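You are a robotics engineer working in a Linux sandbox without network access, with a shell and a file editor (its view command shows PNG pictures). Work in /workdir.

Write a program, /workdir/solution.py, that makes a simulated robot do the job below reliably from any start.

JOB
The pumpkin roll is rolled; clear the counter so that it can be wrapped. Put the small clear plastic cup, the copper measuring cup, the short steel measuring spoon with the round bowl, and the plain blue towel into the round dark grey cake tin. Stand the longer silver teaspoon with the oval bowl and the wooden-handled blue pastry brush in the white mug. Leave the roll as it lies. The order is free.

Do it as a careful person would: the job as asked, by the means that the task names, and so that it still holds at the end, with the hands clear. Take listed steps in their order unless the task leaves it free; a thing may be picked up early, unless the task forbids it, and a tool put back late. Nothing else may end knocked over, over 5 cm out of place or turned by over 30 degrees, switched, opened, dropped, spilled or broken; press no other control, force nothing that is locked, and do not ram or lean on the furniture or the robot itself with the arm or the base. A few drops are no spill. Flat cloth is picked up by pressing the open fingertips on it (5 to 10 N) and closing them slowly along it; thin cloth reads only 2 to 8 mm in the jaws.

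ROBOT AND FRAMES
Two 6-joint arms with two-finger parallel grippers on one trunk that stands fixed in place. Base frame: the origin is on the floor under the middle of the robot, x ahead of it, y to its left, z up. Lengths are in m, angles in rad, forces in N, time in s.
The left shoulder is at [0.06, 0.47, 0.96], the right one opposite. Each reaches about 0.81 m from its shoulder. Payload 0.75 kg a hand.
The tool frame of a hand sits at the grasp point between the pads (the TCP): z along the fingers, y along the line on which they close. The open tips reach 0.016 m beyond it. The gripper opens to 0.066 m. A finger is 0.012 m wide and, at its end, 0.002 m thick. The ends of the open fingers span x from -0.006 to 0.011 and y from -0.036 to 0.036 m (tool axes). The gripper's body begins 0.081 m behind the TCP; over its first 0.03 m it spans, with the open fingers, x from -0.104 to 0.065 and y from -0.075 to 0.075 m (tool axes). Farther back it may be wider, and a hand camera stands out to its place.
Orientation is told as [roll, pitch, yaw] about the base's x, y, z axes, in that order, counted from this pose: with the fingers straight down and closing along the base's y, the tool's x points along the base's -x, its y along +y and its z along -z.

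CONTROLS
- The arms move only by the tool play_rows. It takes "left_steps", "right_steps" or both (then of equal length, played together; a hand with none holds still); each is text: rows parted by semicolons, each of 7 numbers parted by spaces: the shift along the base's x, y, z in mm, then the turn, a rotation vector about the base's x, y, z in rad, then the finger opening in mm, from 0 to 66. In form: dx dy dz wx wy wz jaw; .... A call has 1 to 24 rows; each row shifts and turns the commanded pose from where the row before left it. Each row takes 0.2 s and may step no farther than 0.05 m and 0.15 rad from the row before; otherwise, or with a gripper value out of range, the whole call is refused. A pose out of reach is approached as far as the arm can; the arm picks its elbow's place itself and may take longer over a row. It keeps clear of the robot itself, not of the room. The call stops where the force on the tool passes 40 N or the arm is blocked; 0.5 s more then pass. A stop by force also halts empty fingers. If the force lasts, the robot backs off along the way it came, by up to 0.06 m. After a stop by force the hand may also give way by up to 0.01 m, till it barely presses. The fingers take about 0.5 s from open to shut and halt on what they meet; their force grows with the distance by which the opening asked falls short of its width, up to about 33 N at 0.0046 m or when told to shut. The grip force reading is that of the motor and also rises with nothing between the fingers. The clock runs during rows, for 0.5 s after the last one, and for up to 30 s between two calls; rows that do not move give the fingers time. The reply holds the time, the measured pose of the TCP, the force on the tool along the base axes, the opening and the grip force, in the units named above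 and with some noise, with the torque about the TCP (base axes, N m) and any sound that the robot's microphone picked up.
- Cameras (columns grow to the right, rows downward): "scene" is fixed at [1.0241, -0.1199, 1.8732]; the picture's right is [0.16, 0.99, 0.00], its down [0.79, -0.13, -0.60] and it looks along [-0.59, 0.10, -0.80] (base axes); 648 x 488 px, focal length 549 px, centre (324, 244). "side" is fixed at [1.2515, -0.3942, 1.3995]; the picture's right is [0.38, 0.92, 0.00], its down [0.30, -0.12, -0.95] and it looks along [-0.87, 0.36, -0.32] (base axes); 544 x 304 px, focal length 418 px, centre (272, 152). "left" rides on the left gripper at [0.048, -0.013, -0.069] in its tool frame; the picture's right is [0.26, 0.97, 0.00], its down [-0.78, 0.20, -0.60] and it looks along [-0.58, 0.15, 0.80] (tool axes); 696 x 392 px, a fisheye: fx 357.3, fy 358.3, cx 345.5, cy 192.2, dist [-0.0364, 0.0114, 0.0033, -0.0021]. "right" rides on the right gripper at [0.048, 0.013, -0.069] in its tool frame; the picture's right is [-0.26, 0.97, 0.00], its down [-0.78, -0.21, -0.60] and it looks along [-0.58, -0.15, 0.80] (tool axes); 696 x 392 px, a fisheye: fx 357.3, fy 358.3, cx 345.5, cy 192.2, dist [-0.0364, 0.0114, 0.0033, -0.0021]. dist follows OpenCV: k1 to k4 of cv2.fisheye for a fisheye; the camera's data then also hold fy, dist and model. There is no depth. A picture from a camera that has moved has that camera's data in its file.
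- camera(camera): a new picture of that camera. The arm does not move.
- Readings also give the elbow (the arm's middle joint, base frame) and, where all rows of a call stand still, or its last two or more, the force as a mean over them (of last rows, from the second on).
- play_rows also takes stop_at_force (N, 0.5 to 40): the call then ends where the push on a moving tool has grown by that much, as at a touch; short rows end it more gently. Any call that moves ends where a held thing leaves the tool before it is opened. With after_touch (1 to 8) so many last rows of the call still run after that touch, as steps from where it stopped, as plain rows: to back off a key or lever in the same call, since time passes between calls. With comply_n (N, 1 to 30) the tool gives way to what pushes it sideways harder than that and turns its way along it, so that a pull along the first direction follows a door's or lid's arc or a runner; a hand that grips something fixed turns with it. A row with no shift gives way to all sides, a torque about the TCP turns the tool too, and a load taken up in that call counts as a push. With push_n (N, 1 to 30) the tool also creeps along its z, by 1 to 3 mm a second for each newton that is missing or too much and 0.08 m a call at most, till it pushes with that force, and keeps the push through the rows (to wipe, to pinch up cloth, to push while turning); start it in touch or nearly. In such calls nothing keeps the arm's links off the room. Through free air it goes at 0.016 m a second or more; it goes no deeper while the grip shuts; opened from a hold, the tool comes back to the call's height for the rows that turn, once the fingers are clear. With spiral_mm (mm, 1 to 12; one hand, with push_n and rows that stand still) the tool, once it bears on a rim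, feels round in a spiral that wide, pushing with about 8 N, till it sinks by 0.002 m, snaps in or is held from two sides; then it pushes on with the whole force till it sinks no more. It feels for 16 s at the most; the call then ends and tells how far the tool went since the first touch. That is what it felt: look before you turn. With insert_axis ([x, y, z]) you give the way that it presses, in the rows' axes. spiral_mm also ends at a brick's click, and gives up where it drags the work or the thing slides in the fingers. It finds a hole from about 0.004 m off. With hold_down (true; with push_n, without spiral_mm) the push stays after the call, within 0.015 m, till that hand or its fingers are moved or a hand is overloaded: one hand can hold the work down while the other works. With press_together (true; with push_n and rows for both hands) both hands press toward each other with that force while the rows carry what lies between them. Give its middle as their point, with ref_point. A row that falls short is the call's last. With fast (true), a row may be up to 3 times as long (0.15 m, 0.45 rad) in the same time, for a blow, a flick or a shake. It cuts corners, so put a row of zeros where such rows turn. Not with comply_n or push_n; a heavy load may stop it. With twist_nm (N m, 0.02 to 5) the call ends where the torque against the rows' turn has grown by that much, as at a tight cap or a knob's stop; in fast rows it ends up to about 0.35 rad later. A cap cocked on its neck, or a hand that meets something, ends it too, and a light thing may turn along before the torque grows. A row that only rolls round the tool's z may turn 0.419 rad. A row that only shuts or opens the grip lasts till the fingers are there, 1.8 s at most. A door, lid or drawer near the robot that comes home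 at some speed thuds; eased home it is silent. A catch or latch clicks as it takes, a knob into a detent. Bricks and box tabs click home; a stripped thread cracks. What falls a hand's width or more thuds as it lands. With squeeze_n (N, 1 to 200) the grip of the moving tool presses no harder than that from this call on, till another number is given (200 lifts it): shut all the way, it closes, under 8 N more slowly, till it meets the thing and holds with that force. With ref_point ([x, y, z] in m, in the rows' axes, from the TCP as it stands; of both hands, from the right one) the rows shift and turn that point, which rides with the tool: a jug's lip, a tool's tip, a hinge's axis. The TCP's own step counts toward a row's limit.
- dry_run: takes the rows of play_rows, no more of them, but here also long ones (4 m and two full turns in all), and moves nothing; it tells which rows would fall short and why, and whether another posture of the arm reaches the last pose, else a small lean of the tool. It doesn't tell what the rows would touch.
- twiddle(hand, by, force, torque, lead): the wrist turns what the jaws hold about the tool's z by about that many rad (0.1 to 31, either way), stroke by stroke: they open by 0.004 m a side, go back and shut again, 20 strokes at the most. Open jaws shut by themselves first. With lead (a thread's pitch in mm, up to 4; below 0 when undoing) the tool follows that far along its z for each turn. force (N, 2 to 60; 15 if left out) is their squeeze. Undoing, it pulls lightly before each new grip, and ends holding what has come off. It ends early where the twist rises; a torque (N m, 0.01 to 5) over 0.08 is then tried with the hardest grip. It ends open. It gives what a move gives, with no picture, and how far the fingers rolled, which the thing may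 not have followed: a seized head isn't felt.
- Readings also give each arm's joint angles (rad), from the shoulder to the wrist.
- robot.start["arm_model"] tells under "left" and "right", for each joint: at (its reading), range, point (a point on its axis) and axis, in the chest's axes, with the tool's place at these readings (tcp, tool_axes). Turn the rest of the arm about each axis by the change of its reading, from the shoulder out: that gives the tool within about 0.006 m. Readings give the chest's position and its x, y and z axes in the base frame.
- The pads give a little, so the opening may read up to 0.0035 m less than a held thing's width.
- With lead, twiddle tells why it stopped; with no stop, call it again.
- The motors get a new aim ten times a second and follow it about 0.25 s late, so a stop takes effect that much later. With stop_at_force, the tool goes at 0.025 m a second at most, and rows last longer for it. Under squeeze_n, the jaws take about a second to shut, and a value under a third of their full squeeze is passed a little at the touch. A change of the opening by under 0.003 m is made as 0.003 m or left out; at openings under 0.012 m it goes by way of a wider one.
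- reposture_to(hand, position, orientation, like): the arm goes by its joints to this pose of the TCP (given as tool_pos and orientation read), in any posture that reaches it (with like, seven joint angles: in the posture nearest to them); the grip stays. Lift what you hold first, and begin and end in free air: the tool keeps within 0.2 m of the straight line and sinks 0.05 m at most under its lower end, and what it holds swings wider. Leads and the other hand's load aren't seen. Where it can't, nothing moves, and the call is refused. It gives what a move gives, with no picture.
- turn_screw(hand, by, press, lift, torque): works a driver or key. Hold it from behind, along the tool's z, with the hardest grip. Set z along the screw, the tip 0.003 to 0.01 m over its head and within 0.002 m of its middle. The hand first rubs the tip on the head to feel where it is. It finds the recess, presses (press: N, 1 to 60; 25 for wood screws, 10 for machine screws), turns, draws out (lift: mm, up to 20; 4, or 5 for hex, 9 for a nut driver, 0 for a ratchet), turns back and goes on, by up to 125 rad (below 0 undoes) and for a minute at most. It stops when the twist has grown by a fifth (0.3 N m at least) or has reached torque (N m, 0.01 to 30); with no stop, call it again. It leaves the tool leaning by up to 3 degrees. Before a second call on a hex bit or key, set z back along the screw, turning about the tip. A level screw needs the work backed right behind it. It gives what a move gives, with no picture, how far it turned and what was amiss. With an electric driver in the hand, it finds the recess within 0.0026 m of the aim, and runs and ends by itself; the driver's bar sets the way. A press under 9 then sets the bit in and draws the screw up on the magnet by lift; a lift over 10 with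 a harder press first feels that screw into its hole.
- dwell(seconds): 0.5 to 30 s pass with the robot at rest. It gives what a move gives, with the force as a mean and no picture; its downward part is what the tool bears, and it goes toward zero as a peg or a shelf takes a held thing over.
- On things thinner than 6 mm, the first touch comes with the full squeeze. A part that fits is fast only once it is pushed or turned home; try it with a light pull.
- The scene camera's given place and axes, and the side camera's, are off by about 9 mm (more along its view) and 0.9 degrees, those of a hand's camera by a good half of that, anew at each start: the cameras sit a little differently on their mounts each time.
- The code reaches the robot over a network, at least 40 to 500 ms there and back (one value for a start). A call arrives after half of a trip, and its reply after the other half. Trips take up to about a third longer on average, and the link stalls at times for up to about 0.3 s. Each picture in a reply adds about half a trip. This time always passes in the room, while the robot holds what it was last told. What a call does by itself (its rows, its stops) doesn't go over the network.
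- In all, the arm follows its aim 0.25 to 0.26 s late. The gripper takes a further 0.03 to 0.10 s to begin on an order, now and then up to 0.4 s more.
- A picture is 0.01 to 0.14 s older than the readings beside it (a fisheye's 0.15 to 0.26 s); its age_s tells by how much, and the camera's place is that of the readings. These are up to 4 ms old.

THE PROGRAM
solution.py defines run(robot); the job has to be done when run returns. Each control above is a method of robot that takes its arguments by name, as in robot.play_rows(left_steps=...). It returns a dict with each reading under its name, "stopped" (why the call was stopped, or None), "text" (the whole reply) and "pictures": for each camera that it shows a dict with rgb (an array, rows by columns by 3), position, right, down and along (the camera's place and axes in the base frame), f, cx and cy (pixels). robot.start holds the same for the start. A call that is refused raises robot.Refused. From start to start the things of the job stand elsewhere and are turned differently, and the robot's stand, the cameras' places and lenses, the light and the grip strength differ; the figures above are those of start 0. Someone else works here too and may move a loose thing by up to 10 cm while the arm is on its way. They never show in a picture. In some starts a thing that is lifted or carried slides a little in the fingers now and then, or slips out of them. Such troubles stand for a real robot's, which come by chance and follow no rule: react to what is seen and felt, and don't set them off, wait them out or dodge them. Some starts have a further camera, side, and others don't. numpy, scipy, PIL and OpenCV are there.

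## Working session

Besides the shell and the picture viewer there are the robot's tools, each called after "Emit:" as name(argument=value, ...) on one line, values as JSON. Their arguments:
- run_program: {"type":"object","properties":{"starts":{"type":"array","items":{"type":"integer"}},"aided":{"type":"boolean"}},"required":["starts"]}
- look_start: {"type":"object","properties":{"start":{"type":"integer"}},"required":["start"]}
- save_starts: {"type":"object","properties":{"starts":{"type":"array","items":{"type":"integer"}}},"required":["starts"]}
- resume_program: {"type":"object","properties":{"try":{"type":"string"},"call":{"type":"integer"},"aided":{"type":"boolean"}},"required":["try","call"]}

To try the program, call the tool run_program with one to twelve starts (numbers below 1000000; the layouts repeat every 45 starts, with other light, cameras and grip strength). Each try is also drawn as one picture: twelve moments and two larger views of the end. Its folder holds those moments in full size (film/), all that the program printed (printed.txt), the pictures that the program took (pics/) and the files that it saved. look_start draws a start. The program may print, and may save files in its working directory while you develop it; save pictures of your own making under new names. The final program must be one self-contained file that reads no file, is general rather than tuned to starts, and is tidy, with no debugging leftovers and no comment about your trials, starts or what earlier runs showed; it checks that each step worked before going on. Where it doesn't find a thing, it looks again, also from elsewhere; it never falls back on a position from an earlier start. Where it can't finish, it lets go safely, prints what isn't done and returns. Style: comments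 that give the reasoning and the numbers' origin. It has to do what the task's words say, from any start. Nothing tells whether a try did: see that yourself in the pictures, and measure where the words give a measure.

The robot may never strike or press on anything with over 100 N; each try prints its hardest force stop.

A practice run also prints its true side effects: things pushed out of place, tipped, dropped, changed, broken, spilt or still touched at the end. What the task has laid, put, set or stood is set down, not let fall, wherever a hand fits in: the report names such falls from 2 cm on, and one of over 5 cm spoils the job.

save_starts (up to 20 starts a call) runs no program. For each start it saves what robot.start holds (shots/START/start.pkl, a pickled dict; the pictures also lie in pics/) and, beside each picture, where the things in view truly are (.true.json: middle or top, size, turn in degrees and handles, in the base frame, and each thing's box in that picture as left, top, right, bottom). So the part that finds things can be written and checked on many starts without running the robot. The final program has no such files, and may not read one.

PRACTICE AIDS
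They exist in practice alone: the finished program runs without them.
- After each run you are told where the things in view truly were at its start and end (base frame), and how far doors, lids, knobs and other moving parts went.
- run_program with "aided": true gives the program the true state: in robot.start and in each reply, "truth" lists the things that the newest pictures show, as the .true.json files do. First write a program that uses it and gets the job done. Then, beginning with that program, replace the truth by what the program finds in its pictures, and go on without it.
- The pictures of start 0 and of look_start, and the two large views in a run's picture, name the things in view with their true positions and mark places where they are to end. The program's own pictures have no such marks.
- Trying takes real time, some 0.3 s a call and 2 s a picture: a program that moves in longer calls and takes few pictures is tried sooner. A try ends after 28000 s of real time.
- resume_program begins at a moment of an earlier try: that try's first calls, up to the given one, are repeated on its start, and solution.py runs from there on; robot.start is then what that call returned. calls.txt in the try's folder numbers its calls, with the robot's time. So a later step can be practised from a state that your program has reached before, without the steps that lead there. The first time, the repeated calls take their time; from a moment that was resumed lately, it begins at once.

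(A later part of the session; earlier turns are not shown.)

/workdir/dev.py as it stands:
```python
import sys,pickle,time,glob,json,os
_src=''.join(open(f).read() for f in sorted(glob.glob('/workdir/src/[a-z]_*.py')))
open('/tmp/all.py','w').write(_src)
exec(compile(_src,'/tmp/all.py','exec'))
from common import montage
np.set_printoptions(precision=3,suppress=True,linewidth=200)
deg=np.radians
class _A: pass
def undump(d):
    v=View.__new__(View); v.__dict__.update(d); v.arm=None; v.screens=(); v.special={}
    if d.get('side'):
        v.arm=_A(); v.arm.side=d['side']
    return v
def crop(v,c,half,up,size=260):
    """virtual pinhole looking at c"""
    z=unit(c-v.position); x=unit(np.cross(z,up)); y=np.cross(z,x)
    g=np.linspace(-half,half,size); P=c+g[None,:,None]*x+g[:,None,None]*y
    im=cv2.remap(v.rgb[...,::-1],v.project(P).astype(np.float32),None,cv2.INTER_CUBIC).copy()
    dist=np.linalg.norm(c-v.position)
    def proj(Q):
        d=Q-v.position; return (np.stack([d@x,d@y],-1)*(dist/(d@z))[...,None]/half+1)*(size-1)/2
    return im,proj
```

```bash
cd /workdir && cat src/g_see.py
```

```text
# ---------------------------------------------------------------- finding things

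def ramp(value, zero, one):
    return np.clip((value - zero) / (one - zero), 0, 1)


def shades(view):
    """Pictures of warmth (log of red over blue), light (log of brightness) and redness. The first
    two are taken relative to the counter nearby, which cancels exposure, colour cast and glare."""
    rgb = blur(view.rgb.astype(np.float32), 0.7) + 4
    both = np.dstack([np.log(rgb[..., 0] / rgb[..., 2]), np.log(rgb.mean(-1))])
    small = cv2.resize(both, None, fx=.25, fy=.25)
    # Most of what is bright and beige below the camera is counter; glare only makes it paler.
    below = view.rays(4 * np.dstack(np.indices(small.shape[:2])[::-1])) @ view.axes[2] < -0.4
    beige = below & (view.clear[::4, ::4] > 0) & (np.abs(small[..., 0] - 0.65) < 0.45)
    beige = np.vstack([small[beige], (0.43, 5.0)])
    counter = np.float32(np.percentile(beige[beige[:, 1] > np.percentile(beige[:, 1], 90) - 0.4], 60, 0))
    small, local = small - counter, np.zeros_like(small)
    for _ in range(3):
        alike = (np.abs(small - local) < (0.07, 0.3)).all(-1).astype(np.float32)
        local = blur(small * alike[..., None], 4) / (blur(alike, 4)[..., None] + 0.03)
    warmth, light = cv2.split(both - counter - cv2.resize(local, rgb.shape[1::-1]))
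    return warmth, light, ramp(rgb[..., 1] ** 2 / rgb[..., 0] / rgb[..., 2], 0.8, 0.6)


def pale(warmth, least=-0.035, full=-0.1):
    """Cooler than the counter, but not blue. In warm light, what mirrors it is hardly cooler."""
    return ramp(warmth, least, full) * ramp(warmth, -0.6, -0.42)


# Measured warmth and light: clear cup -0.22, 0; mug -0.24, -0.15; steel -0.22, -0.3;
# tin -0.29, -0.8; brush under -0.55; towel -1, -0.3; wood 0.27, -0.1; copper 0.5, -0.35;
# floor 0.35, -1; the robot's grey trunk -0.5 to -0.3.
COLOURS = {
    'blue': lambda warmth, light, red: ramp(warmth, -0.42, -0.6),
    'cloth': lambda warmth, light, red: ramp(warmth, -0.55, -0.75),
    'grey': lambda warmth, light, red: pale(warmth) * ramp(light, -0.45, -0.2),
    'steel': lambda warmth, light, red: pale(warmth) * ramp(blur(light, 2), -1.2, -0.7),
    'pale': lambda warmth, light, red: pale(warmth, -0.04, -0.2),
    'white': lambda warmth, light, red: pale(warmth, -0.04, -0.2) * ramp(light, -0.9, -0.5),
    'dark': lambda warmth, light, red: pale(warmth, 0, -0.12) * ramp(light, 0, -0.35),
    'wood': lambda warmth, light, red: ramp(warmth, 0.07, 0.22) * ramp(light, -0.6, -0.35),
    'copper': lambda warmth, light, red: ramp(warmth, 0.15, 0.42) * ramp(light, -1.1, -0.75) * (1 - red),
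    'floor': lambda warmth, light, red: ramp(light, -0.3, -0.6) * (1 - red),
    'bare': lambda warmth, light, red: ramp(np.abs(warmth), 0.16, 0.08) * ramp(blur(light, 2), -0.8, -0.5)}


class Patch:
    """A view redrawn as a plain camera would see it that looks straight at `centre`.

    Each colour is less its mean within `soft`, so that its sum over a silhouette is the contrast
    along the silhouette's edge.
    """

    def __init__(self, view, centre, half, cell, soft, kind, others):
        self.eye, self.soft = view.position, soft / cell
        distance, along = np.linalg.norm(centre - self.eye), unit(centre - self.eye)
        right = unit(np.cross(view.axes[:, 1], along))
        self.axes = np.array([right, np.cross(along, right), along]).T
        self.focal, self.middle = distance / cell, int(half / cell)
        steps = np.arange(-self.middle, self.middle + 1) * cell
        pixels = view.project(centre + steps[:, None] * right + steps[:, None, None] * self.axes[:, 1])
        pixels = pixels.astype(np.float32)
        self.clear = sample(view.clear, pixels)
        for hull in (hull for thing in others for hull in thing.hulls):
            if ((hull - self.eye) @ along).min() > 0.01:
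                fill_hull(self.clear, self.project(hull), 0)
        self.clear = cv2.erode(self.clear, np.ones((3, 3))).astype(np.float32)
        self.contrast = {}
        for colour in kind.colours:
            image = sample(view.colour(colour), pixels)
            self.contrast[colour] = (image - masked_blur(image, self.clear, self.soft)) * self.clear
        # A pixel that covers 1.5 mm of the thing counts half as much as a fine one.
        self.weight = 1 / (1 + (distance / view.focal[0] / 0.0015) ** 2)

    def project(self, points):
        p = (points - self.eye) @ self.axes
        return p[..., :2] / p[..., 2:] * self.focal + self.middle

    def match(self, thing, shifts):
        """The contrast along the thing's edge for each shift, and what it would be at best in
        the part that can be seen and in all of it."""
        moves = self.project(thing.middle + shifts) - self.project(thing.middle)
        pad, found, best = int(np.abs(moves).max()) + 2, 0, np.zeros(2)
        for colour, hulls in thing.kind.colours.items():
            outlines = [self.project(thing.world(hull)) for hull in hulls]
            corners = np.clip(np.vstack(outlines), pad, 2 * self.middle - pad - 1).astype(int)
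            (left, top), (right, bottom) = corners.min(0), corners.max(0) + 2
            shape = np.zeros((bottom - top, right - left), np.float32)
            for outline in outlines:
                fill_hull(shape, outline - (left, top))
            sums = cv2.matchTemplate(self.contrast[colour][top - pad:bottom + pad, left - pad:right + pad],
                                     shape, cv2.TM_CCORR)
            found += sample(sums, (moves + pad).astype(np.float32)[None])[0]
            edge = shape * (1 - cv2.GaussianBlur(shape, (0, 0), self.soft, borderType=cv2.BORDER_CONSTANT))
            best += (edge * self.clear[top:bottom, left:right]).sum(), edge.sum()
        return self.weight * found, self.weight * best


def fit(poses, shifts, views, others, cell):
    """Of these poses of a thing, each with each shift, the one that the views bear out best.

    Its `score` is 1 for a perfect edge; `seen` is how many whole, sharp views' worth tell of it.
    """
    kind, corners = poses[0].kind, np.vstack([pose.world(pose.kind.cloud[:12]) for pose in poses])
    centre = (corners.min(0) + corners.max(0)) / 2
    half = 1.2 * np.linalg.norm(corners - centre, axis=1).max() + np.abs(shifts).max() + 0.015
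    patches = [Patch(view, centre, half, cell, 0.004, kind, others) for view in views]
    best, most = None, -np.inf
    for pose in poses:
        found, (visible, whole) = (sum(terms) for terms in zip(*(p.match(pose, shifts) for p in patches)))
        whole /= sum(patch.weight for patch in patches)
        # A stretch of edge speaks for the pose if it has more than a fifth of the full contrast.
        if found.max() - 0.2 * visible > most:
            best, most = pose.shifted(shifts[found.argmax()]), found.max() - 0.2 * visible
            best.score, best.seen = found.max() / (visible + 0.15 * whole), visible / whole
    return best


def plane(first, second, reach, step):
    """Shifts along two directions."""
    steps = np.arange(-reach, reach + step / 2, step)
    return np.stack(combinations(steps, steps), -1) @ np.array([first, second])


def showing(views, spot, count=4):
    """The views that show this spot best. Under 20 degrees of elevation they are of no use: the
    room is then behind a thing, and its walls mirror the counter."""
    around = spot + plane(*np.eye(3)[:2], 0.02, 0.01)
    worth = [visibility(view, view.clear, around).mean() * ramp(unit(view.position - spot)[2], 0.35, 1)
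             / (1 + (np.linalg.norm(view.position - spot) / view.focal[0] / 0.0015) ** 2)
             for view in views]
    return [views[i] for i in np.argsort(worth)[::-1][:count] if worth[i] > 0.02]


def refit(thing, views, others):
    """A lying thing's pose from a guess that is good to a few millimetres; None if out of sight."""
    views = showing(views, thing.cloud.mean(0))
    if not views:
        return None
    turns = np.arange(-5, 6) * 0.002 / thing.kind.radius * thing.kind.handled
    poses = [Thing.lying(thing.kind, thing.middle, thing.yaw + turn, thing.rest, thing.level)
             for turn in np.unique(turns)]
    return fit(poses, plane(*np.eye(3)[:2], 0.006, 0.0005), views, others, 0.001)


def against_tin(view, tin):
    """What shows through the tin's mouth. Against its dark, smooth floor grey is whatever is
    lighter, copper whatever is warmer, and steel whatever glints more than the picture's grain."""
    (warmth, light, _), view = view.shades, copy.copy(view)
    view.clear = view.clear & view.cover([tin.world(circle(TIN_RIM - TOP, TIN_INSIDE))])
    if view.clear.any():
        copper = ramp(warmth, -0.1, 0.2)
        lighter = ramp(light - np.percentile(light[view.clear > 0], 70), 0, 0.35)
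        glints = cv2.morphologyEx(blur(np.abs(light - blur(light, 1.2)), 1), cv2.MORPH_CLOSE, np.ones((9, 9)))
        steel = ramp(glints - np.percentile(glints[view.clear > 0], 30), 0.01, 0.05)
        view.special = {'grey': lighter * pale(warmth), 'copper': copper, 'steel': steel * (1 - copper)}
    return view


def changes(before, after, mug):
    """The later of two views from one place, with its colours standing for what has changed.
    Polished steel has no colour of its own in the air or in the mug, but it does show this way."""
    ratio = np.log(blur(np.float32(after.rgb), 0.8) + 15) - np.log(blur(np.float32(before.rgb), 0.8) + 15)
    # Exposure and shadows change broadly, and the median over 80 pixels takes that out.
    broad = cv2.medianBlur(np.uint8(np.clip(ratio[::4, ::4] * 100 + 128, 0, 255)), 21)
    ratio -= cv2.resize(np.float32(broad) / 100 - 1.28, ratio.shape[1::-1])
    view = copy.copy(after)
    changed, warmth = ramp(np.abs(ratio).max(-1), 0.05, 0.25), after.shades[0]
    view.special = {'steel': changed, 'wood': changed * ramp(warmth, -0.15, 0.05),
                    'blue': changed * ramp(warmth, -0.2, -0.4)}
    wall = after.cover(mug.hulls[:1]) & (1 - after.cover(mug.hulls[1:2]))
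    view.clear = before.clear & after.clear & (1 - wall)
    return view


def fit_held(held, tcp, axes, views):
    """Where a utensil in the fingers truly is: it can only have slid and turned between the pads.
    It may also have been taken far off the meant place, if it was moved at the last moment."""
    poses = [held.carried(tcp, axes @ about(1, turn)) for turn in sorted(np.arange(-0.6, 0.61, 0.015), key=abs)]
    best = fit(poses[:1], np.zeros((1, 3)), views, (), 0.001)
    near = fit(poses, plane(axes[:, 0], axes[:, 2], 0.015, 0.001), views, (), 0.001)
    far = fit(poses[:9], plane(best.axes[:, 0], best.axes[:, 2] / 10, 0.09, 0.003), views, (), 0.002)
    for other in near, far:
        # A true fit scores about 0.4. The less there is to see, the more a chance fit can gain.
        if other.score > 0.25 and (other.score - best.score) * other.seen > 0.06:
            best = other
    return best


def fit_standing(released, mug, views):
    """The pose of a utensil that was let go in the mug; None if it is not seen there. Its handle
    tips and swings until it rests on the rim or on the other utensil; its foot seldom slides."""
    kind, rim = released.kind, np.r_[mug.middle[:2], MUG_RIM]
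    foot, lean = np.r_[released.foot[:2], MUG_FLOOR], np.arctan2(*released.axes[1::-1, 0])
    for swings, slides in (np.arange(-2, 2.05, 0.1), [0]), (np.arange(-3, 3.2, 0.15), [-.028, -.014, .014]):
        choices = combinations(lean + swings, slides, (.018, .031), np.arange(6) * np.pi / 3)
        poses = [Thing(kind, *standing(kind, foot + slide * heading(way), rim + top * heading(way), spin))
                 for way, slide, top, spin in zip(*choices)]
        best = fit(poses, plane(*np.eye(3)[:2], 0.007, 0.001), views, (), 0.001)
        if best.score > 0.1:        # half of what a true fit scores
            return best
    return None


def colour_map(colour, views, others, grid, height):
    """How well the views agree on this colour at this height, and their weight, as maps."""
    total = weights = 0
    for view in views:
        clear = view.clear & (1 - view.cover(hull for thing in others for hull in thing.hulls))
        pixels = grid.pixels(view, height)
        weight = sample(clear, pixels) / (1 + (grid.footprint(view, height) / 0.0015) ** 2)
        total, weights = total + weight * sample(view.colour(colour), pixels), weights + weight
    return (total / (weights + 1e-3)).astype(np.float32), weights


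def search(kind, views, others, level=TOP, near=None, radius=0.14, most=8):
    """The likeliest places of a thing where the arms can reach, and within `radius` of `near`."""
    grid = Grid(*(WORK_AREA if near is None else (near - 0.14, near + 0.14)), 0.002)
    colour, (head, *_) = kind.parts[0]
    size = np.ptp(head, axis=0)
    image, weights = colour_map(colour, views, others, grid, level + max(size[2] / 2, size[2] - 0.015))
    # Blobs as large as the thing's bowl or head.
    sigma, mask = size[:2].mean() / 3 / grid.cell, (weights > 0.05).astype(np.float32)
    blobs = (blur(image * mask, sigma) - masked_blur(image, mask, 2 * sigma) * blur(mask, sigma))
    blobs *= blur((weights / (weights + 0.2)).astype(np.float32), sigma)
    blobs *= np.min([apart(grid.points(), shoulder) for shoulder in SHOULDER.values()], 0) < 0.85
    if near is not None:
        blobs *= apart(grid.points(), near) < radius
    peaks = np.argwhere((blobs == cv2.dilate(blobs, np.ones((11, 11)))) & (blobs > 0.02))
    yaws = np.arange(0, 2 * np.pi if kind.handled else 0.01, min(0.014 / kind.radius, 0.3))
    found = []
    for spot in grid.at(peaks[np.argsort(-blobs[tuple(peaks.T)])[:most]]):
        poses = [Thing.lying(kind, spot, yaw, rest, level)
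                 for rest in range(len(kind.rests)) for yaw in yaws]
        shown = showing(views, poses[0].middle)
        if shown:
            rough = fit(poses, plane(*np.eye(3)[:2], 0.004 + size[0] / 4, 0.002), shown, others, 0.002)
            found.append(refit(rough, views, others) or rough)
    return sorted(found, key=lambda thing: -thing.score)


def find_towel(views, others, height=TOP):
    """Points on the largest blue patch at this height, one for each 4 square millimetres; None if
    it is too small. Even crumpled the towel covers twice the 20 cm2 of the brush's head."""
    grid = Grid(*WORK_AREA, 0.002)
    image, weights = colour_map('cloth', views, others, grid, height + 0.004)
    blue = cv2.morphologyEx(np.uint8((image > 0.45) & (weights > 0.03)), cv2.MORPH_OPEN, np.ones((5, 5)))
    _, labels = cv2.connectedComponents(blue)
    sizes = np.bincount(labels.ravel(), blue.ravel()) * grid.cell ** 2
    return grid.at(np.argwhere(labels == sizes.argmax()), height) if sizes.max() > 0.004 else None


def towel_lies(towel, views, others):
    """Whether what the views show of these points is still blue; a shift of 25 mm bares a seventh."""
    grid = Grid(towel.min(0) - 0.01, towel.max(0) + 0.01, 0.002)
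    image, weights = colour_map('cloth', views, others, grid, TOP + 0.004)
    cells = tuple(np.round(grid.index(towel)).astype(int).T)
    return (image[cells] < 0.4)[weights[cells] > 0.03].sum() <= (weights[cells] > 0.03).sum() / 7


COUNTER = Grid((0.2, -0.9), (1.0, 1.0), 0.008)


def bare_counter(views):
    return colour_map('bare', views, (), COUNTER, TOP)[0] > 0.6


def find_slab(views):
    """The map of the counter's extent. Colour does not tell it from a floor that shines, but only
    at its height do the speckles of different views coincide."""
    grid = Grid(*WORK_AREA)
    total, power, count = sum(np.float32([band, band ** 2, mask])
                              for band, mask in (speckles(view, grid) for view in views))
    agreement = blur(total ** 2 - power, 8) / (blur((count - 1) * power, 8) + 1)
    # It is about 0.5 on the counter and 0 elsewhere. Closing fills in what lies under things.
    slab = np.uint8(sample(agreement, np.float32(grid.index(COUNTER.points())[..., ::-1])) > 0.2)
    slab = cv2.morphologyEx(slab, cv2.MORPH_OPEN, np.ones((3, 3)))
    slab = cv2.morphologyEx(slab, cv2.MORPH_CLOSE, cv2.getStructuringElement(cv2.MORPH_ELLIPSE, (13, 13)))
    return cv2.erode(slab, np.ones((3, 3))) > 0        # the blur has widened it by a cell


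def clutter(views, slab, known):
    """A field around whatever stands on the counter besides these clouds: all space above it
    through which no camera sees bare counter or, beyond its edge, the dark floor."""
    # The edge is taken to run straight on where too little of it has been seen.
    seen = np.flatnonzero(slab.sum(0) > 15)
    edge = COUNTER.at(np.c_[slab.argmax(0)[seen], seen])

    def beyond(points):
        return points[..., 0] < np.interp(points[..., 1], edge[:, 1], edge[:, 0])

    backdrops = []
    for view in views:
        rays = view.rays(2 * np.dstack(np.indices(view.clear[::2, ::2].shape)[::-1])) @ view.axes.T
        floor = beyond(view.position + rays * (TOP - view.position[2]) / np.minimum(rays[..., 2:], -0.01))
        floor = cv2.resize(np.float32(floor), view.clear.shape[::-1])
        backdrops.append(view.clear & (blur(view.colour('bare') + floor * view.colour('floor'), 2) > 0.7))
    vacant = np.zeros(COUNTER.shape, np.uint8)
    for cloud in known:
        fill_hull(vacant, COUNTER.index(cloud)[:, ::-1])
    vacant = (cv2.dilate(vacant, np.ones((5, 5))) > 0) | (COUNTER.points()[..., 0] < 0.3)
    heights = np.zeros(COUNTER.shape)
    for height in np.arange(0.01, 0.4, 0.01):
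        points = COUNTER.points(TOP + height)
        # A polished base mirrors the counter and passes for bare, so only from 50 mm on must
        # there be something below.
        taken = ~vacant if height < 0.055 else (heights > height - 0.015) & ~(beyond(points) & (height > 0.085))
        for view, backdrop in zip(views, backdrops):
            taken &= visibility(view, backdrop, points) == 0
        # What is under 24 mm across is a groove or a speck, and what is over twice as high as
        # wide is a blind spot of the cameras.
        across = 1 + 2 * max(1, int(height / 4 / COUNTER.cell))
        heights[cv2.morphologyEx(np.uint8(taken), cv2.MORPH_OPEN, np.ones((across, across))) > 0] = height
    return Field(np.vstack([COUNTER.at(np.argwhere(heights >= height), TOP + height)
                            for height in np.unique(heights)[1:]]), COUNTER.cell, 0.008)
```

```bash
cd /workdir && cat src/j_watch.py; cat src/a_head.py
```

```text
# ---------------------------------------------------------------- keeping track of the counter

# Here the hands hide nothing of the counter from the scene camera.
PARKING = {'left': np.array([0.30, 0.42, 1.17]), 'right': np.array([0.30, -0.40, 1.17])}
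# The stretch of counter that each hand's camera surveys: its ends in x and in y.
BEAT = {'left': ((0.36, 0.70), (-0.1, 0.3)), 'right': ((0.42, 0.72), (-0.4, 0.12))}
HOME = {CLEAR_CUP: TIN, COPPER_CUP: TIN, MEASURING_SPOON: TIN, TEASPOON: MUG, BRUSH: MUG}
SIMILAR = {CLEAR_CUP, MEASURING_SPOON, TEASPOON}        # in colour and in the size of their bowls


def sure(thing, least=0.38):
    """In two close views a thing mostly scores 0.4 to 0.7, and a chance match 0.35 at most."""
    return thing is not None and thing.score > least and thing.seen > 0.8


def spots_over(x, y, spacing=0.03):
    return np.stack(combinations(np.arange(*x, spacing), np.arange(*y, spacing), [TOP]), -1)


class Kitchen:
    """The two arms, what is known of the counter, and the ways to look at it."""

    def __init__(self, robot):
        self.robot = robot
        self.arms = [Arm(robot, side) for side in SHOULDER]
        self.things = {}            # by kind, as last seen; not what is in a hand
        self.stowed = set()         # the kinds that are in their homes
        self.lost = set()           # those that are no longer where they were last seen
        self.fallen = Counter()     # those that have slipped out: the tries left to take them again
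        self.balked = Counter()     # how often the fingers have stopped short of a thing
        self.towel = None           # points on it
        self.snags = []             # where the present load has come down on something
        self.nudge = np.zeros(6)    # of the scene camera
        # Until the counter has been surveyed, all of it counts as taken up to the mug's height.
        self.clutter = Field(box((0.3, 0.9), (-0.6, 0.8), (TOP, MUG_RIM), 0.02), 0.02)
        self.surveyed, self.ours, self.slab = [], [], None

    def others(self, *kinds):
        return [thing for kind, thing in self.things.items() if kind not in kinds]

    def room(self, arm=None, without=None, postures=()):
        """What is in the way. For a given arm that includes the other one, also in `postures`."""
        beside = [other.field(*postures) for other in self.arms if arm and other is not arm]
        return Room([self.clutter] + beside + self.others(without, *self.stowed),
                    [thing for thing in self.others() if thing.kind in self.stowed] + self.snags, self.sway())

    def sway(self):
        """The standing brush is a long lever on the mug, and may have swung round since it was seen."""
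        if MUG in self.things and BRUSH in self.stowed | self.lost:
            return [Thing(SWAY, self.things[MUG].position, LEVEL)]
        return []

    def move(self, arm, goal, urgent=False):
        arm.follow(route(arm, goal, self.room(arm), urgent))

    def park(self, but=None):
        """Take the free arms out of the way."""
        for arm in self.arms:
            if arm is not but and not arm.parked and not arm.held:
                self.move(arm, arm.solve(PARKING[arm.side], DOWN), urgent=True)
                arm.parked = True

    def screens(self, but=None, loads=True):
        """What hides the counter from the cameras."""
        hulls = [hull for arm in self.arms if arm is not but for hull in arm.hulls()]
        return hulls + [hull for arm in self.arms if arm.held and loads
                        for hull in arm.held.carried(*arm.pose(arm.q)).hulls]

    def scene(self, loads=True):
        view = View(self.robot.camera(camera='scene')['pictures']['scene'], None, self.screens(None, loads))
        view.nudge = self.nudge
        view.place()
        return view

    def picture(self, arm, loads=True):
        return arm.picture(self.screens(arm, loads))

    def look(self, spots, count=2, distance=0.19):
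        """New views of these spots, by a free hand if one can see them, and by the scene camera."""
        def reluctance(arm):
            return apart(spots.mean(0), SHOULDER[arm.side]) + 0.15 * arm.parked + 10 * bool(arm.held)

        views = []
        for arm in sorted(self.arms, key=reluctance):
            with suppress(NoWay):
                while len(views) < count:
                    self.park(but=arm)
                    self.move(arm, best_view(arm, spots, views, self.room(arm), distance))
                    views.append(self.picture(arm))
        return views + [self.scene()]

    def tour(self, rolls, earlier=()):
        """Views of all the counter; different wrist angles tell the errors of the joints apart."""
        views = []
        for arm in self.arms:
            self.park(but=arm)
            for roll in rolls:
                own = [view for view in [*earlier, *views] if view.arm is arm]
                with suppress(NoWay):
                    self.move(arm, best_view(arm, spots_over(*BEAT[arm.side]), own, self.room(arm), 0.24, roll))
                    views.append(self.picture(arm))
        self.park()
        return views

    def survey(self):
        """Calibrate the arms on a round of pictures, and find everything in these."""
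        views = []
        for _ in range(3):
            views += self.tour((0, 1.3, 2.5, 0.6, -1.3, -2.5, -0.6), views)
            scene = self.scene()
            if calibrate(self.arms, [scene] + views):
                break
        else:
            raise Trouble('the cameras could not be calibrated')
        self.nudge, views = scene.nudge, [scene] + views
        # The large and the colourful first: they then cannot be taken for one of the spoons.
        for kind in TIN, MUG, BRUSH, COPPER_CUP, TEASPOON, MEASURING_SPOON, CLEAR_CUP:
            found = self.unrivalled(kind, views, self.others())
            if found and found[0].score > 0.25:
                self.things[kind] = found[0]
            if not found or not sure(found[0]):
                self.lost.add(kind)
        self.towel = find_towel(views, self.others())
        self.ours = [thing.cloud for thing in self.others()] + [self.towel] * (self.towel is not None)
        self.surveyed, self.slab = views, find_slab(views)
        self.clutter = clutter(views, self.slab, self.ours)
        self.check([scene])

    def worktop(self, thing):
        """The map of where this thing could be laid: the bare counter and its own place."""
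        own = np.zeros(COUNTER.shape, np.uint8)
        fill_hull(own, COUNTER.index(thing.cloud)[:, ::-1])
        return self.slab & (bare_counter([self.scene()]) | (cv2.dilate(own, np.ones((5, 5))) > 0))

    def note(self, thing):
        """Take down a thing's new pose; what is in it has moved along."""
        kind, before = thing.kind, self.things.get(thing.kind, thing)
        for inside in self.stowed:
            if HOME.get(inside) is kind:
                self.things[inside] = self.things[inside].shifted(thing.middle - before.middle)
        self.things[kind] = thing
        if self.clutter.distance(thing.cloud).min() < 0:      # the survey took it for clutter
            self.ours.append(thing.cloud)
            self.clutter = clutter(self.surveyed, self.slab, self.ours)

    def check(self, views):
        """Bring the things on the counter up to date; tells whether none of them has gone."""
        in_place = True
        for kind in [kind for kind in self.things if kind not in self.stowed | self.lost]:
            thing, shown, others = self.things[kind], views, self.others(kind)
            if self.in_tin(kind):
                shown, others = [against_tin(view, self.things[TIN]) for view in views], self.others(kind, TIN)
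            again = refit(thing, shown, others)
            if sure(again):
                # A partial view must not spoil a pose that it bears out nearly as well.
                if fit([thing], np.zeros((1, 3)), shown, others, 0.001).score < 0.8 * again.score:
                    self.note(again)
            elif again and again.seen > 0.2 and again.score < 0.11:
                in_place = False
                self.lost.add(kind)
                for guess in self.candidates(kind, views, others, thing.middle)[:1]:
                    if guess.score > 0.25:
                        self.note(guess)
        return in_place

    def in_tin(self, kind):
        return self.things[kind].level == TIN_FLOOR and TIN in self.things

    def search_tin(self, kind, views):
        """The thing in the tin, or None. The things in there look much alike, so nearness to
        where it was last known has to help."""
        tin, last = self.things[TIN], self.things.get(kind, self.things[TIN])
        found = search(kind, [against_tin(view, tin) for view in views], self.others(kind, TIN),
                       TIN_FLOOR, tin.middle, TIN_INSIDE, 4)
        return max((thing for thing in found if thing.score > 0.22 and thing.seen > 0.7
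                    and apart(thing.cloud, tin.middle).max() < TIN_INSIDE + 0.015),
                   key=lambda thing: thing.score - 3 * apart(thing.middle, last.middle), default=None)

    def unrivalled(self, kind, views, others, near=None):
        """The likeliest places of a thing on the counter, but for those that a similar thing
        fits better whose own place is not known."""
        found = search(kind, views, others, near=near)
        placed = {kind, *self.stowed, *(thing.kind for thing in others)}
        placed |= {arm.held.kind for arm in self.arms if arm.held}
        for similar in SIMILAR - placed if kind in SIMILAR else ():
            for rival in search(similar, views, others, near=near)[:1]:
                found = [thing for thing in found
                         if thing.score > rival.score or apart(thing.middle, rival.middle) > 0.02]
        return found

    def candidates(self, kind, views, others, near=None):
        """The same, with what the survey took for clutter marked down as a likely look-alike."""
        found = self.unrivalled(kind, views, others, near)
        for thing in found:
            thing.score -= 0.1 * (np.median(self.clutter.distance(thing.cloud)) < 0.005)
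        return sorted((thing for thing in found if thing.score > 0.17), key=lambda thing: -thing.score)

    def suspects(self, kind):
        """Where a thing may be: where it was, what the scene camera shows, what a new tour shows."""
        last = [self.things[kind]] if kind in self.things else []
        if kind not in self.lost:
            yield from last
        self.park()
        shown = self.candidates(kind, [self.scene()], self.others(kind))[:2]
        yield from sorted(last + shown, key=lambda thing: -getattr(thing, 'score', 0.25))
        yield from self.candidates(kind, self.tour((0, 1.3, -1.3)) + [self.scene()], self.others(kind))[:3]

    def locate(self, kind):
        """Find a thing by new, close views. A poor match counts only if nothing else turns up:
        a spoon that juts out over the counter's edge has no better one."""
        thing, poor = None, []
        for suspect in self.suspects(kind):
            views = self.look(suspect.cloud[:20])
            found = self.candidates(kind, views, self.others(kind, *self.lost), suspect.middle)[:1]
            if found and sure(found[0], 0.3):
                thing = found[0]
            elif kind in HOME and TIN in self.things and apart(suspect.middle, self.things[TIN].middle) < 0.16:
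                thing = self.search_tin(kind, views)
            if thing:
                break
            poor += [match for match in found if sure(match, 0.22)]
        thing = thing or max(poor, key=lambda match: match.score, default=None)
        self.lost.discard(kind)
        if thing is None:
            gone = {kind} | {inside for inside in self.stowed if HOME.get(inside, TIN) is kind}
            self.things = {other.kind: other for other in self.others(*gone)}
            self.stowed -= gone
            raise NoWay('the %s was not found' % kind.name)
        self.note(thing)
        self.check(views)

    def catch_up(self):
        """Find whatever has been moved, for it may be in the way."""
        for kind in sorted(self.lost, key=lambda kind: -kind.radius):
            try:
                self.locate(kind)
            except Trouble as trouble:
                print(trouble)

    def home(self, kind):
        home = HOME.get(kind, TIN)
        if home not in self.things:
            self.locate(home)
        return self.things[home]

    def locate_towel(self):
        """Points on the towel, from a hand's view: the scene camera alone is up to 15 mm off."""
        for attempt in range(3):
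            if attempt or self.towel is None:
                self.park()
                views = [self.scene()] + (self.tour((0, 1.3, -1.3)) if attempt == 2 else [])
                self.towel = find_towel(views, self.others(TIN))
            if self.towel is not None:
                guess, views = self.towel.mean(0), self.look(spread_out(self.towel, 30), 1, 0.24)
                on_tin = apart(guess, self.home(TOWEL).middle) < TIN_INSIDE + 0.03      # after a miss
                self.towel = find_towel(views, self.others(TIN, *self.stowed - {BRUSH}), TIN_RIM if on_tin else TOP)
                if self.towel is not None and apart(self.towel.mean(0), guess) < (0.08 if on_tin else 0.03):
                    return self.check(views)
        raise NoWay('the towel was not found')
"""Clear the counter: two cups, the measuring spoon and the towel go into the cake tin,
the teaspoon and the pastry brush are stood in the mug.

Lengths are in m, angles in rad; a pose is a pair (position, rotation matrix).
"""
import copy
from collections import Counter
from contextlib import suppress
from functools import cached_property, partial

import cv2
import numpy as np
from scipy.ndimage import distance_transform_edt, map_coordinates
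from scipy.spatial.transform import Rotation

TOP = 0.91                      # height of a standard counter; the calibration takes up the rest
UP = np.array([0.0, 0.0, 1.0])
DOWN = np.diag([-1.0, 1.0, -1.0])   # tool axes at roll = pitch = yaw = 0
RANDOM = np.random.default_rng(0)


class Trouble(Exception):
    """A step did not work; the caller looks again and retries."""


class NoWay(Trouble):
    """Nothing has moved, for no fitting move was found."""


# ---------------------------------------------------------------- geometry

def rot(vector):
    return Rotation.from_rotvec(vector).as_matrix()


def rotvec(matrix):
    return Rotation.from_matrix(matrix).as_rotvec()


def about(axis, angle):
    """Rotations about x, y or z (axis 0, 1, 2) for an array of angles."""
    angle = np.asarray(angle, float)
    i, j = (axis + 1) % 3, (axis + 2) % 3
    m = np.zeros(angle.shape + (3, 3))
    m[..., axis, axis] = 1
    m[..., i, i] = m[..., j, j] = np.cos(angle)
    m[..., j, i] = np.sin(angle)
    m[..., i, j] = -m[..., j, i]
    return m


def apply(matrix, vector):
    return np.einsum('...ij,...j->...i', matrix, vector)


def inverse(matrix):
    return np.swapaxes(matrix, -1, -2)


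def unit(vector):
    return vector / np.linalg.norm(vector, axis=-1, keepdims=True)


def apart(a, b):
    """Seen from above."""
    return np.linalg.norm((a - b)[..., :2], axis=-1)


def heading(angle):
    angle = np.asarray(angle, float)
    return np.stack([np.cos(angle), np.sin(angle), np.zeros(angle.shape)], -1)


def wrap(angle):
    return (angle + np.pi) % (2 * np.pi) - np.pi


def tool_axes(azimuth, tilt, roll=0.0):
    """Fingers leaning from straight down by `tilt` toward `azimuth`, rolled about themselves."""
    return about(2, azimuth) @ about(1, -np.asarray(tilt)) @ about(2, roll) @ DOWN


def combinations(*lists):
    return [a.ravel() for a in np.meshgrid(*lists, indexing='ij')]
```

```bash
cd /workdir && cat exp/dbg.py && cat vw.py && cat rp.py && cat t_snag2.py && cat t_snag.py && ls runs | tail -40
```

```text
# ================= development logging (not part of the final program)
import pickle, time, sys, traceback, builtins
np.set_printoptions(precision=1, suppress=True, linewidth=220)
_out = open('out.txt', 'w'); _S = dict(t=0, n=0, truth={}, pics=0, job=None); _D = []
_NAMES = {'clear cup': 'small clear cup', 'copper cup': 'copper measuring cup', 'measuring spoon': 'steel measuring spoon'}
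def L(*a): builtins.print('[%3d %4.0fs]' % (_S['n'], _S['t']), *a, file=_out, flush=True)
def print(*a):
    L('PRINT', *a); builtins.print(*a); e = sys.exc_info()[1]
    if e and not isinstance(e, Trouble): L('CRASH', traceback.format_exc())
class _Abort(BaseException): pass
class _Robot:
    def __init__(s, r): s.r = r; s.start = r.start; s.Refused = r.Refused; s.note(r.start)
    def note(s, r):
        _S['t'] = r.get('time', _S['t'])
        for t in r.get('truth', []): _S['truth'][t['name']] = dict(t, n=_S['n'])
        if r.get('stopped'): L('STOPPED', r['stopped'], r['text'][:300].replace('\n', ' '))
        for k in r:
            if 'sound' in k or 'hear' in k: L('SOUND', r[k])
    def __getattr__(s, k):
        def f(**a):
            if _S['pics'] > 170: raise _Abort()
            r = getattr(s.r, k)(**a); _S['n'] += 1; _S['pics'] += k == 'camera'; s.note(r); return r
        return f
def _d(v): return dict(focal=v.focal, centre=v.centre, dist=v.dist, position=v.position, axes=v.axes, side=v.arm and v.arm.side, clear=np.packbits(v.clear), n=v.n, before=getattr(v, 'before', None))
def _t(t): return None if t is None else dict({k: x for k, x in vars(t).items() if k != 'kind'}, kind=t.kind.name)
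def _dump(tag, views, **k):
    j = _S['job']; _D.append(dict(tag=tag, n=_S['n'], views=[_d(v) for v in views], things={k.name: _t(t) for k, t in j.things.items()}, stowed=[k.name for k in j.stowed], truth=dict(_S['truth']),
        arms={a.side: dict(pose=a.pose(a.q), opening=a.opening, held=_t(a.held), hulls=a.hulls()) for a in j.arms}, **k))
def _s(t):
    if t is None: return 'None'
    o = '%s %s' % (t.kind.name, t.middle * 1000)
    if hasattr(t, 'yaw'): o += ' yaw %d rest %d' % (np.degrees(t.yaw), t.rest)
    if hasattr(t, 'score'): o += ' sc %.2f seen %.2f' % (t.score, t.seen)
    return o
def _truth(kind):
    t = _S['truth'].get(_NAMES.get(kind.name, kind.name))
    return '' if not t else 'TRUE@%d %s %s' % (t['n'], np.array(t['centre']) * 1000, {k: x for k, x in t.items() if k in ('yaw', 'top_z', 'tilt', 'tilt_deg')})
def _wrap(owner, name, after=None, before=None):
    f = getattr(owner, name) if owner else globals()[name]
    def g(*a, **k):
        if before: before(*a, **k)
        t0 = time.process_time(); r = f(*a, **k); _S['dt'] = time.process_time() - t0
        if after: after(r, *a, **k)
        return r
    if owner: setattr(owner, name, g)
    else: globals()[name] = g
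def _g(g): return 'tilt %d roll %d cost %.1f open %d' % (np.degrees(np.arccos(-g.axes[2, 2])), np.degrees(np.arcsin(g.axes[2, 1])), g.cost, g.opening * 1000)
_wrap(View, '__init__', lambda r, v, *a: setattr(v, 'n', _S['pics']))
_wrap(None, 'calibrate', lambda r, arms, v: L('calibrate', r, len(v), '%.0fs' % _S['dt']))
_wrap(None, 'search', lambda r, kind, v, *a, **k: L('  search', len(v), '|'.join(_s(t) for t in r[:1]), ['%.2f' % t.score for t in r[1:3]], _truth(kind), '%.0fs' % _S['dt']))
_wrap(Kitchen, 'survey', lambda r, s: _dump('survey', s.surveyed, slab=s.slab, errors=[a.errors for a in s.arms]))
_wrap(Kitchen, 'look', lambda r, *a, **k: _dump('look', r))
_wrap(Kitchen, 'locate', None, lambda s, kind: L('locate', kind.name))
_wrap(Job, 'stow', None, lambda s, kind, *a: (_S.update(depth=0), L('=== stow', kind.name)))
def _chk(s, views):
    L('  check', len(views), ' '.join('%s:%s' % (k.name[:5], 'x' if t is None else '%.2f/%.2f/%.0f' % (t.score, t.seen, 1000 * np.linalg.norm(t.middle - s.things[k].middle))) for k in s.things if k not in s.stowed and k not in s.lost for t in [refit(s.things[k], views, s.others(k))]))
    if len(views) < 3: _dump('check', views)
_wrap(Kitchen, 'check', None, _chk)
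_wrap(None, 'relay_plan', lambda r, *a: L('relay %.1f' % r[0], r[1] and (r[1].side, _g(r[2]), _s(r[3])), '%.0fs' % _S['dt']), lambda *a: _S.update(depth=1))
_wrap(None, 'direct_plan', lambda r, arms, th, *a: _S.get('depth') or L('direct %.1f' % r[0], r[1] and (r[1].side, _g(r[2]), 'x %.3f' % ((r[2].point - th.position) @ th.axes[:, 0]), 'drop', _g(r[3])), '%.0fs' % _S['dt']))
_wrap(None, 'rake_plan', lambda r, arms, th, w, b, room: L('rake %.1f' % r[0], r[1] and (r[1].side, _g(r[2]), 'x %.3f' % ((r[2].point - b.position) @ b.axes[:, 0]), _g(r[3]), r[3].tcp * 1000, r[3].stroke * 1000), '%.0fs' % _S['dt']))
_wrap(Job, 'put_back', None, lambda s, arm, g, th: L('  put back', th.kind.name, 'F', np.array(arm.reply[arm.side + '_force'])))
_wrap(Job, 'plan_drop', lambda r, s, arm, *a: L('  drop', _g(r), r.tcp * 1000, 'lean %d end 1' % np.degrees(np.arccos(abs((r.axes @ arm.held.axes)[2, 0])))))
_wrap(Job, 'reach', lambda r, s, arm, way: (L('  reach miss', r * 1000, 'turn', np.degrees(rotvec(arm.pose(arm.q)[1] @ way.axes.T)), 'F', np.array(arm.reply[arm.side + '_force'])), _S.get('snap') and not arm.held and _dump('reach', [s.picture(arm)])))
_wrap(Arm, 'set_jaw', lambda r, arm, o, **k: o == 0 and L('  shut opening %.1f grip %.1f' % (arm.opening * 1000, arm.reply[arm.side + '_grasp_force'])))
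_wrap(Job, 'take', lambda r, s, arm, *a: (L('  lifted opening %.1f' % (arm.opening * 1000)), _S.get('snap') and _dump('lifted', [s.picture(arm, False)])))
_wrap(Job, 'open_hand', None, lambda s, arm, *o: L('  let go at opening %.1f' % (arm.opening * 1000)))
_wrap(Job, 'audit', None, lambda s: L('=== audit'))
_wrap(None, 'towel_lies', lambda r, *a: L('  towel lies', r))
def _rh(r, held, tcp, axes, views):
    h = r.seen_from(tcp, axes); L('  in hand', _s(r), 'shift', (h.position - held.position) * 1000, 'turn', np.degrees(rotvec(h.axes @ held.axes.T)), _truth(r.kind), '%.0fs' % _S['dt']); _dump('held', views, fit=_t(r))
_wrap(None, 'fit_held', _rh)
_wrap(None, 'fit_standing', lambda r, rel, mug, views: (L('  standing', _s(r), r and r.cloud.mean(0) * 1000, _truth(rel.kind), '%.0fs' % _S['dt']), _dump('standing', views, fit=_t(r or rel))))
_wrap(None, 'changes', lambda r, a, b, mug: setattr(r, 'before', a.n))
_wrap(None, 'find_towel', lambda r, *a: L('  towel', None if r is None else (r.mean(0) * 1000, len(r) * .04), _S['truth'].get('plain tea towel', {}).get('centre')))
_wrap(Job, 'easiest', lambda r, s, arms, o, what: L('  ', what, r[0].side, _g(r[1]), r[1].tcp * 1000))
_wrap(Job, 'stow_towel', None, lambda s: L('=== towel'))
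_wrap(Kitchen, '__init__', lambda r, s, *a: _S.update(job=s))
_run = run
def run(robot):
    try: _run(_Robot(robot))
    except _Abort: print('too many pictures')
    L('done cpu %.0f' % time.process_time())
    pickle.dump(_D, open('data.pkl', 'wb'))
from dev import *
KINDS={k.name:k for k in (TIN,MUG,BRUSH,COPPER_CUP,TEASPOON,MEASURING_SPOON,CLEAR_CUP)}
def thing(d):
    t=Thing(KINDS[d['kind']],d['position'],d['axes']); t.__dict__.update({k:v for k,v in d.items() if k!='kind'}); return t
def rundir(r): return glob.glob('/workdir/runs/%s*'%r)[0]
def loadrun(r):
    D=pickle.load(open(rundir(r)+'/data.pkl','rb'))
    for d in D: d['dir']=rundir(r)
    return D
def views(d):
    out=[]
    for v in d['views']:
        v=dict(v)
        if 'rgb' not in v:
            v['rgb']=cv2.imread(sorted((f for f in glob.glob(d['dir']+'/pics/*.png') if '/000_' not in f),key=lambda f:int(f.split('/')[-1].split('_')[0]))[v['n']-1])[...,::-1].copy()
            v['clear']=np.unpackbits(v['clear']).reshape(v['rgb'].shape[:2])
        out.append(undump(v))
    return out
def held(d):
    for a in d['arms'].values():
        if a['held']: return thing(a['held']).carried(*a['pose'])
def outline(im,proj,hulls,col=(0,255,0)):
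    m=np.zeros(im.shape[:2],np.uint8)
    for h in hulls: fill_hull(m,proj(h))
    cv2.drawContours(im,cv2.findContours(m,cv2.RETR_LIST,cv2.CHAIN_APPROX_NONE)[0],-1,col,1)
def tile(v,c,half,things=(),size=300,label=''):
    im,proj=crop(v,c,half,-v.axes[:,1],size)
    for t,col in zip(things,[(0,255,0),(0,0,255),(255,0,0),(255,255,0)]*3):
        if t is not None: outline(im,proj,t.hulls,col)
    cv2.putText(im,label,(3,12),0,.4,(0,255,255),1); return im
def sheet(ims,cols=4,f='/tmp/m.png'):
    h=max(i.shape[0] for i in ims); w=max(i.shape[1] for i in ims)
    S=np.zeros((-(-len(ims)//cols)*h,cols*w,3),np.uint8)
    for k,i in enumerate(ims): S[k//cols*h:k//cols*h+i.shape[0],k%cols*w:k%cols*w+i.shape[1]]=i
    cv2.imwrite(f,S)
if __name__=='__main__':
    # vw.py RUN name half n1 n2 ...
    D=loadrun(sys.argv[1]); name=sys.argv[2]; half=float(sys.argv[3]); ims=[]
    for d in D:
        if str(d['n']) in sys.argv[4:]:
            h=held(d); ts=[thing(t) for k,t in d['things'].items() if k.startswith(name)]
            t=ts[0] if ts else h
            for v in views(d): ims.append(tile(v,t.cloud.mean(0),half,[] if os.environ.get('NO') else [t],label='%s %d %s'%(d['tag'],d['n'],v.side)))
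    sheet(ims)
# replay helpers: a Kitchen at a logged moment
from vw import *
class FakeArm(Arm):
    def __init__(s,side,e):
        Kinematics.__init__(s,side); s.errors=e; s.palm=np.vstack(palm_parts(side)); s.opening=OPEN; s.held=None; s.q=s.solve(PARKING[side],DOWN)
def kitchen(run,n):
    D=loadrun(run); S=[d for d in D if d['tag']=='survey'][0]; d=[d for d in D if d['n']<=n][-1]
    K=Job.__new__(Job); K.arms=[FakeArm(s,e) for s,e in zip(SHOULDER,S['errors'])]
    K.surveyed=views(S); K.slab=S['slab']; T=[thing(t) for t in S['things'].values()]
    K.ours=[t.cloud for t in T]+[find_towel(K.surveyed,T)]; K.clutter=clutter(K.surveyed,K.slab,K.ours)
    K.things={KINDS[k]:thing(t) for k,t in d['things'].items()}; K.stowed={KINDS[k] for k in d['stowed'] if k in KINDS}; K.lost=set(); K.snags=[]
    return K,D,d
def gaps(arm,w,room,load):
    pose=arm.pose(w.q[None]); f=finger_points(np.array([w.opening]))[:,None]
    return 'slack %.3f fingers %.1f load %.1f loose %.1f body %s'%(slack(w.q).min(),1000*room.least(carried(f,*pose))[0],1000*Room(room.firm).least(carried(load,*pose))[0],1000*Room(room.loose).least(carried(load,*pose))[0],np.round(1000*room.body_gap(arm,w.q),1))
from vw import *
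import re
for r in sorted(glob.glob('runs/0[23]*')):
    if not os.path.exists(r+'/data.pkl') or int(r[5:8])<26: continue
    D=pickle.load(open(r+'/data.pkl','rb')); log=open(r+'/out.txt').read().splitlines()
    reach=[(int(l[1:4]),[float(x) for x in re.search(r'miss \[(.*?)\]',l).group(1).split()]) for l in log if 'reach miss' in l]
    H=[d for d in D if d['tag']=='held' and d['fit']['kind']=='pastry brush' and 'teaspoon' in d['stowed']]
    for d,nx in zip(H,H[1:]+[None]):
        re_=[x for x in reach if x[0]>d['n']]
        if not re_ or (nx and nx['n']<re_[0][0]) or 'teaspoon' not in d['truth']: continue
        T={k:thing(t) for k,t in d['things'].items()}; m=T['mug'].middle; ts=T['teaspoon']; f=thing(d['fit']); tr=d['truth']['teaspoon']
        c=np.array(tr['centre']); bb=(ts.cloud.min(0)+ts.cloud.max(0))/2
        u=unit((c-m)*(1,1,0)); v=np.cross(UP,u); foot=f.foot-m
        print(r[5:],d['n'],'z %5.1f'%re_[0][1][2],'| tea z %.0f r %2.0f tilt %3d age %2d belief off %2.0f'%(c[2]*1000,1000*apart(c,m),tr['tilt'],d['n']-tr['n'],1000*apart(c,bb)),'| foot along %3.0f across %3.0f'%(1000*foot@u,1000*abs(foot@v)),'width-dir angle %2.0f'%np.degrees(np.arccos(abs(unit(f.axes[:,1]*(1,1,0))@u))), 'lean along %.2f across %.2f'%(f.axes[:,0]@u,f.axes[:,0]@v*np.sign(foot@v)))
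from vw import *
D=loadrun(sys.argv[1]); ims=[]
for d in D:
    if d['tag'] in('held','standing') and int(sys.argv[2])<=d['n']<=int(sys.argv[3]):
        T={k:thing(t) for k,t in d['things'].items()}; v=views(d)[0]; f=thing(d['fit'])
        ts=T.get('teaspoon',f); m=T['mug']
        print(d['n'],d['tag'],'mug',m.middle,'tea foot',(ts.foot-m.middle)[:2]*1000,'dir',ts.axes[:,0],'y',ts.axes[:,1],'| fit foot',(f.foot-m.middle)[:2]*1000,f.axes[:,0],f.axes[:,1], d['truth']['teaspoon']['centre'])
        ims.append(tile(v,m.middle+(0,0,.04),.075,[ts] if os.environ.get('O') else [],label='%s %d'%(d['tag'],d['n'])))
sheet(ims)
027_start32
027_start36
028_start8
029_start8
030_start0
030_start24
030_start6
031_start6
032_start6
033_start1
033_start25
033_start26
033_start28
033_start31
033_start33
033_start37
033_start38
033_start39
034_start21
034_start24
034_start28
034_start31
034_start39
034_start6
035_start21
035_start30
035_start66
036_start100
036_start101
036_start102
036_start103
036_start104
036_start111
037_start100
037_start105
037_start106
037_start107
037_start108
037_start109
037_start156
```

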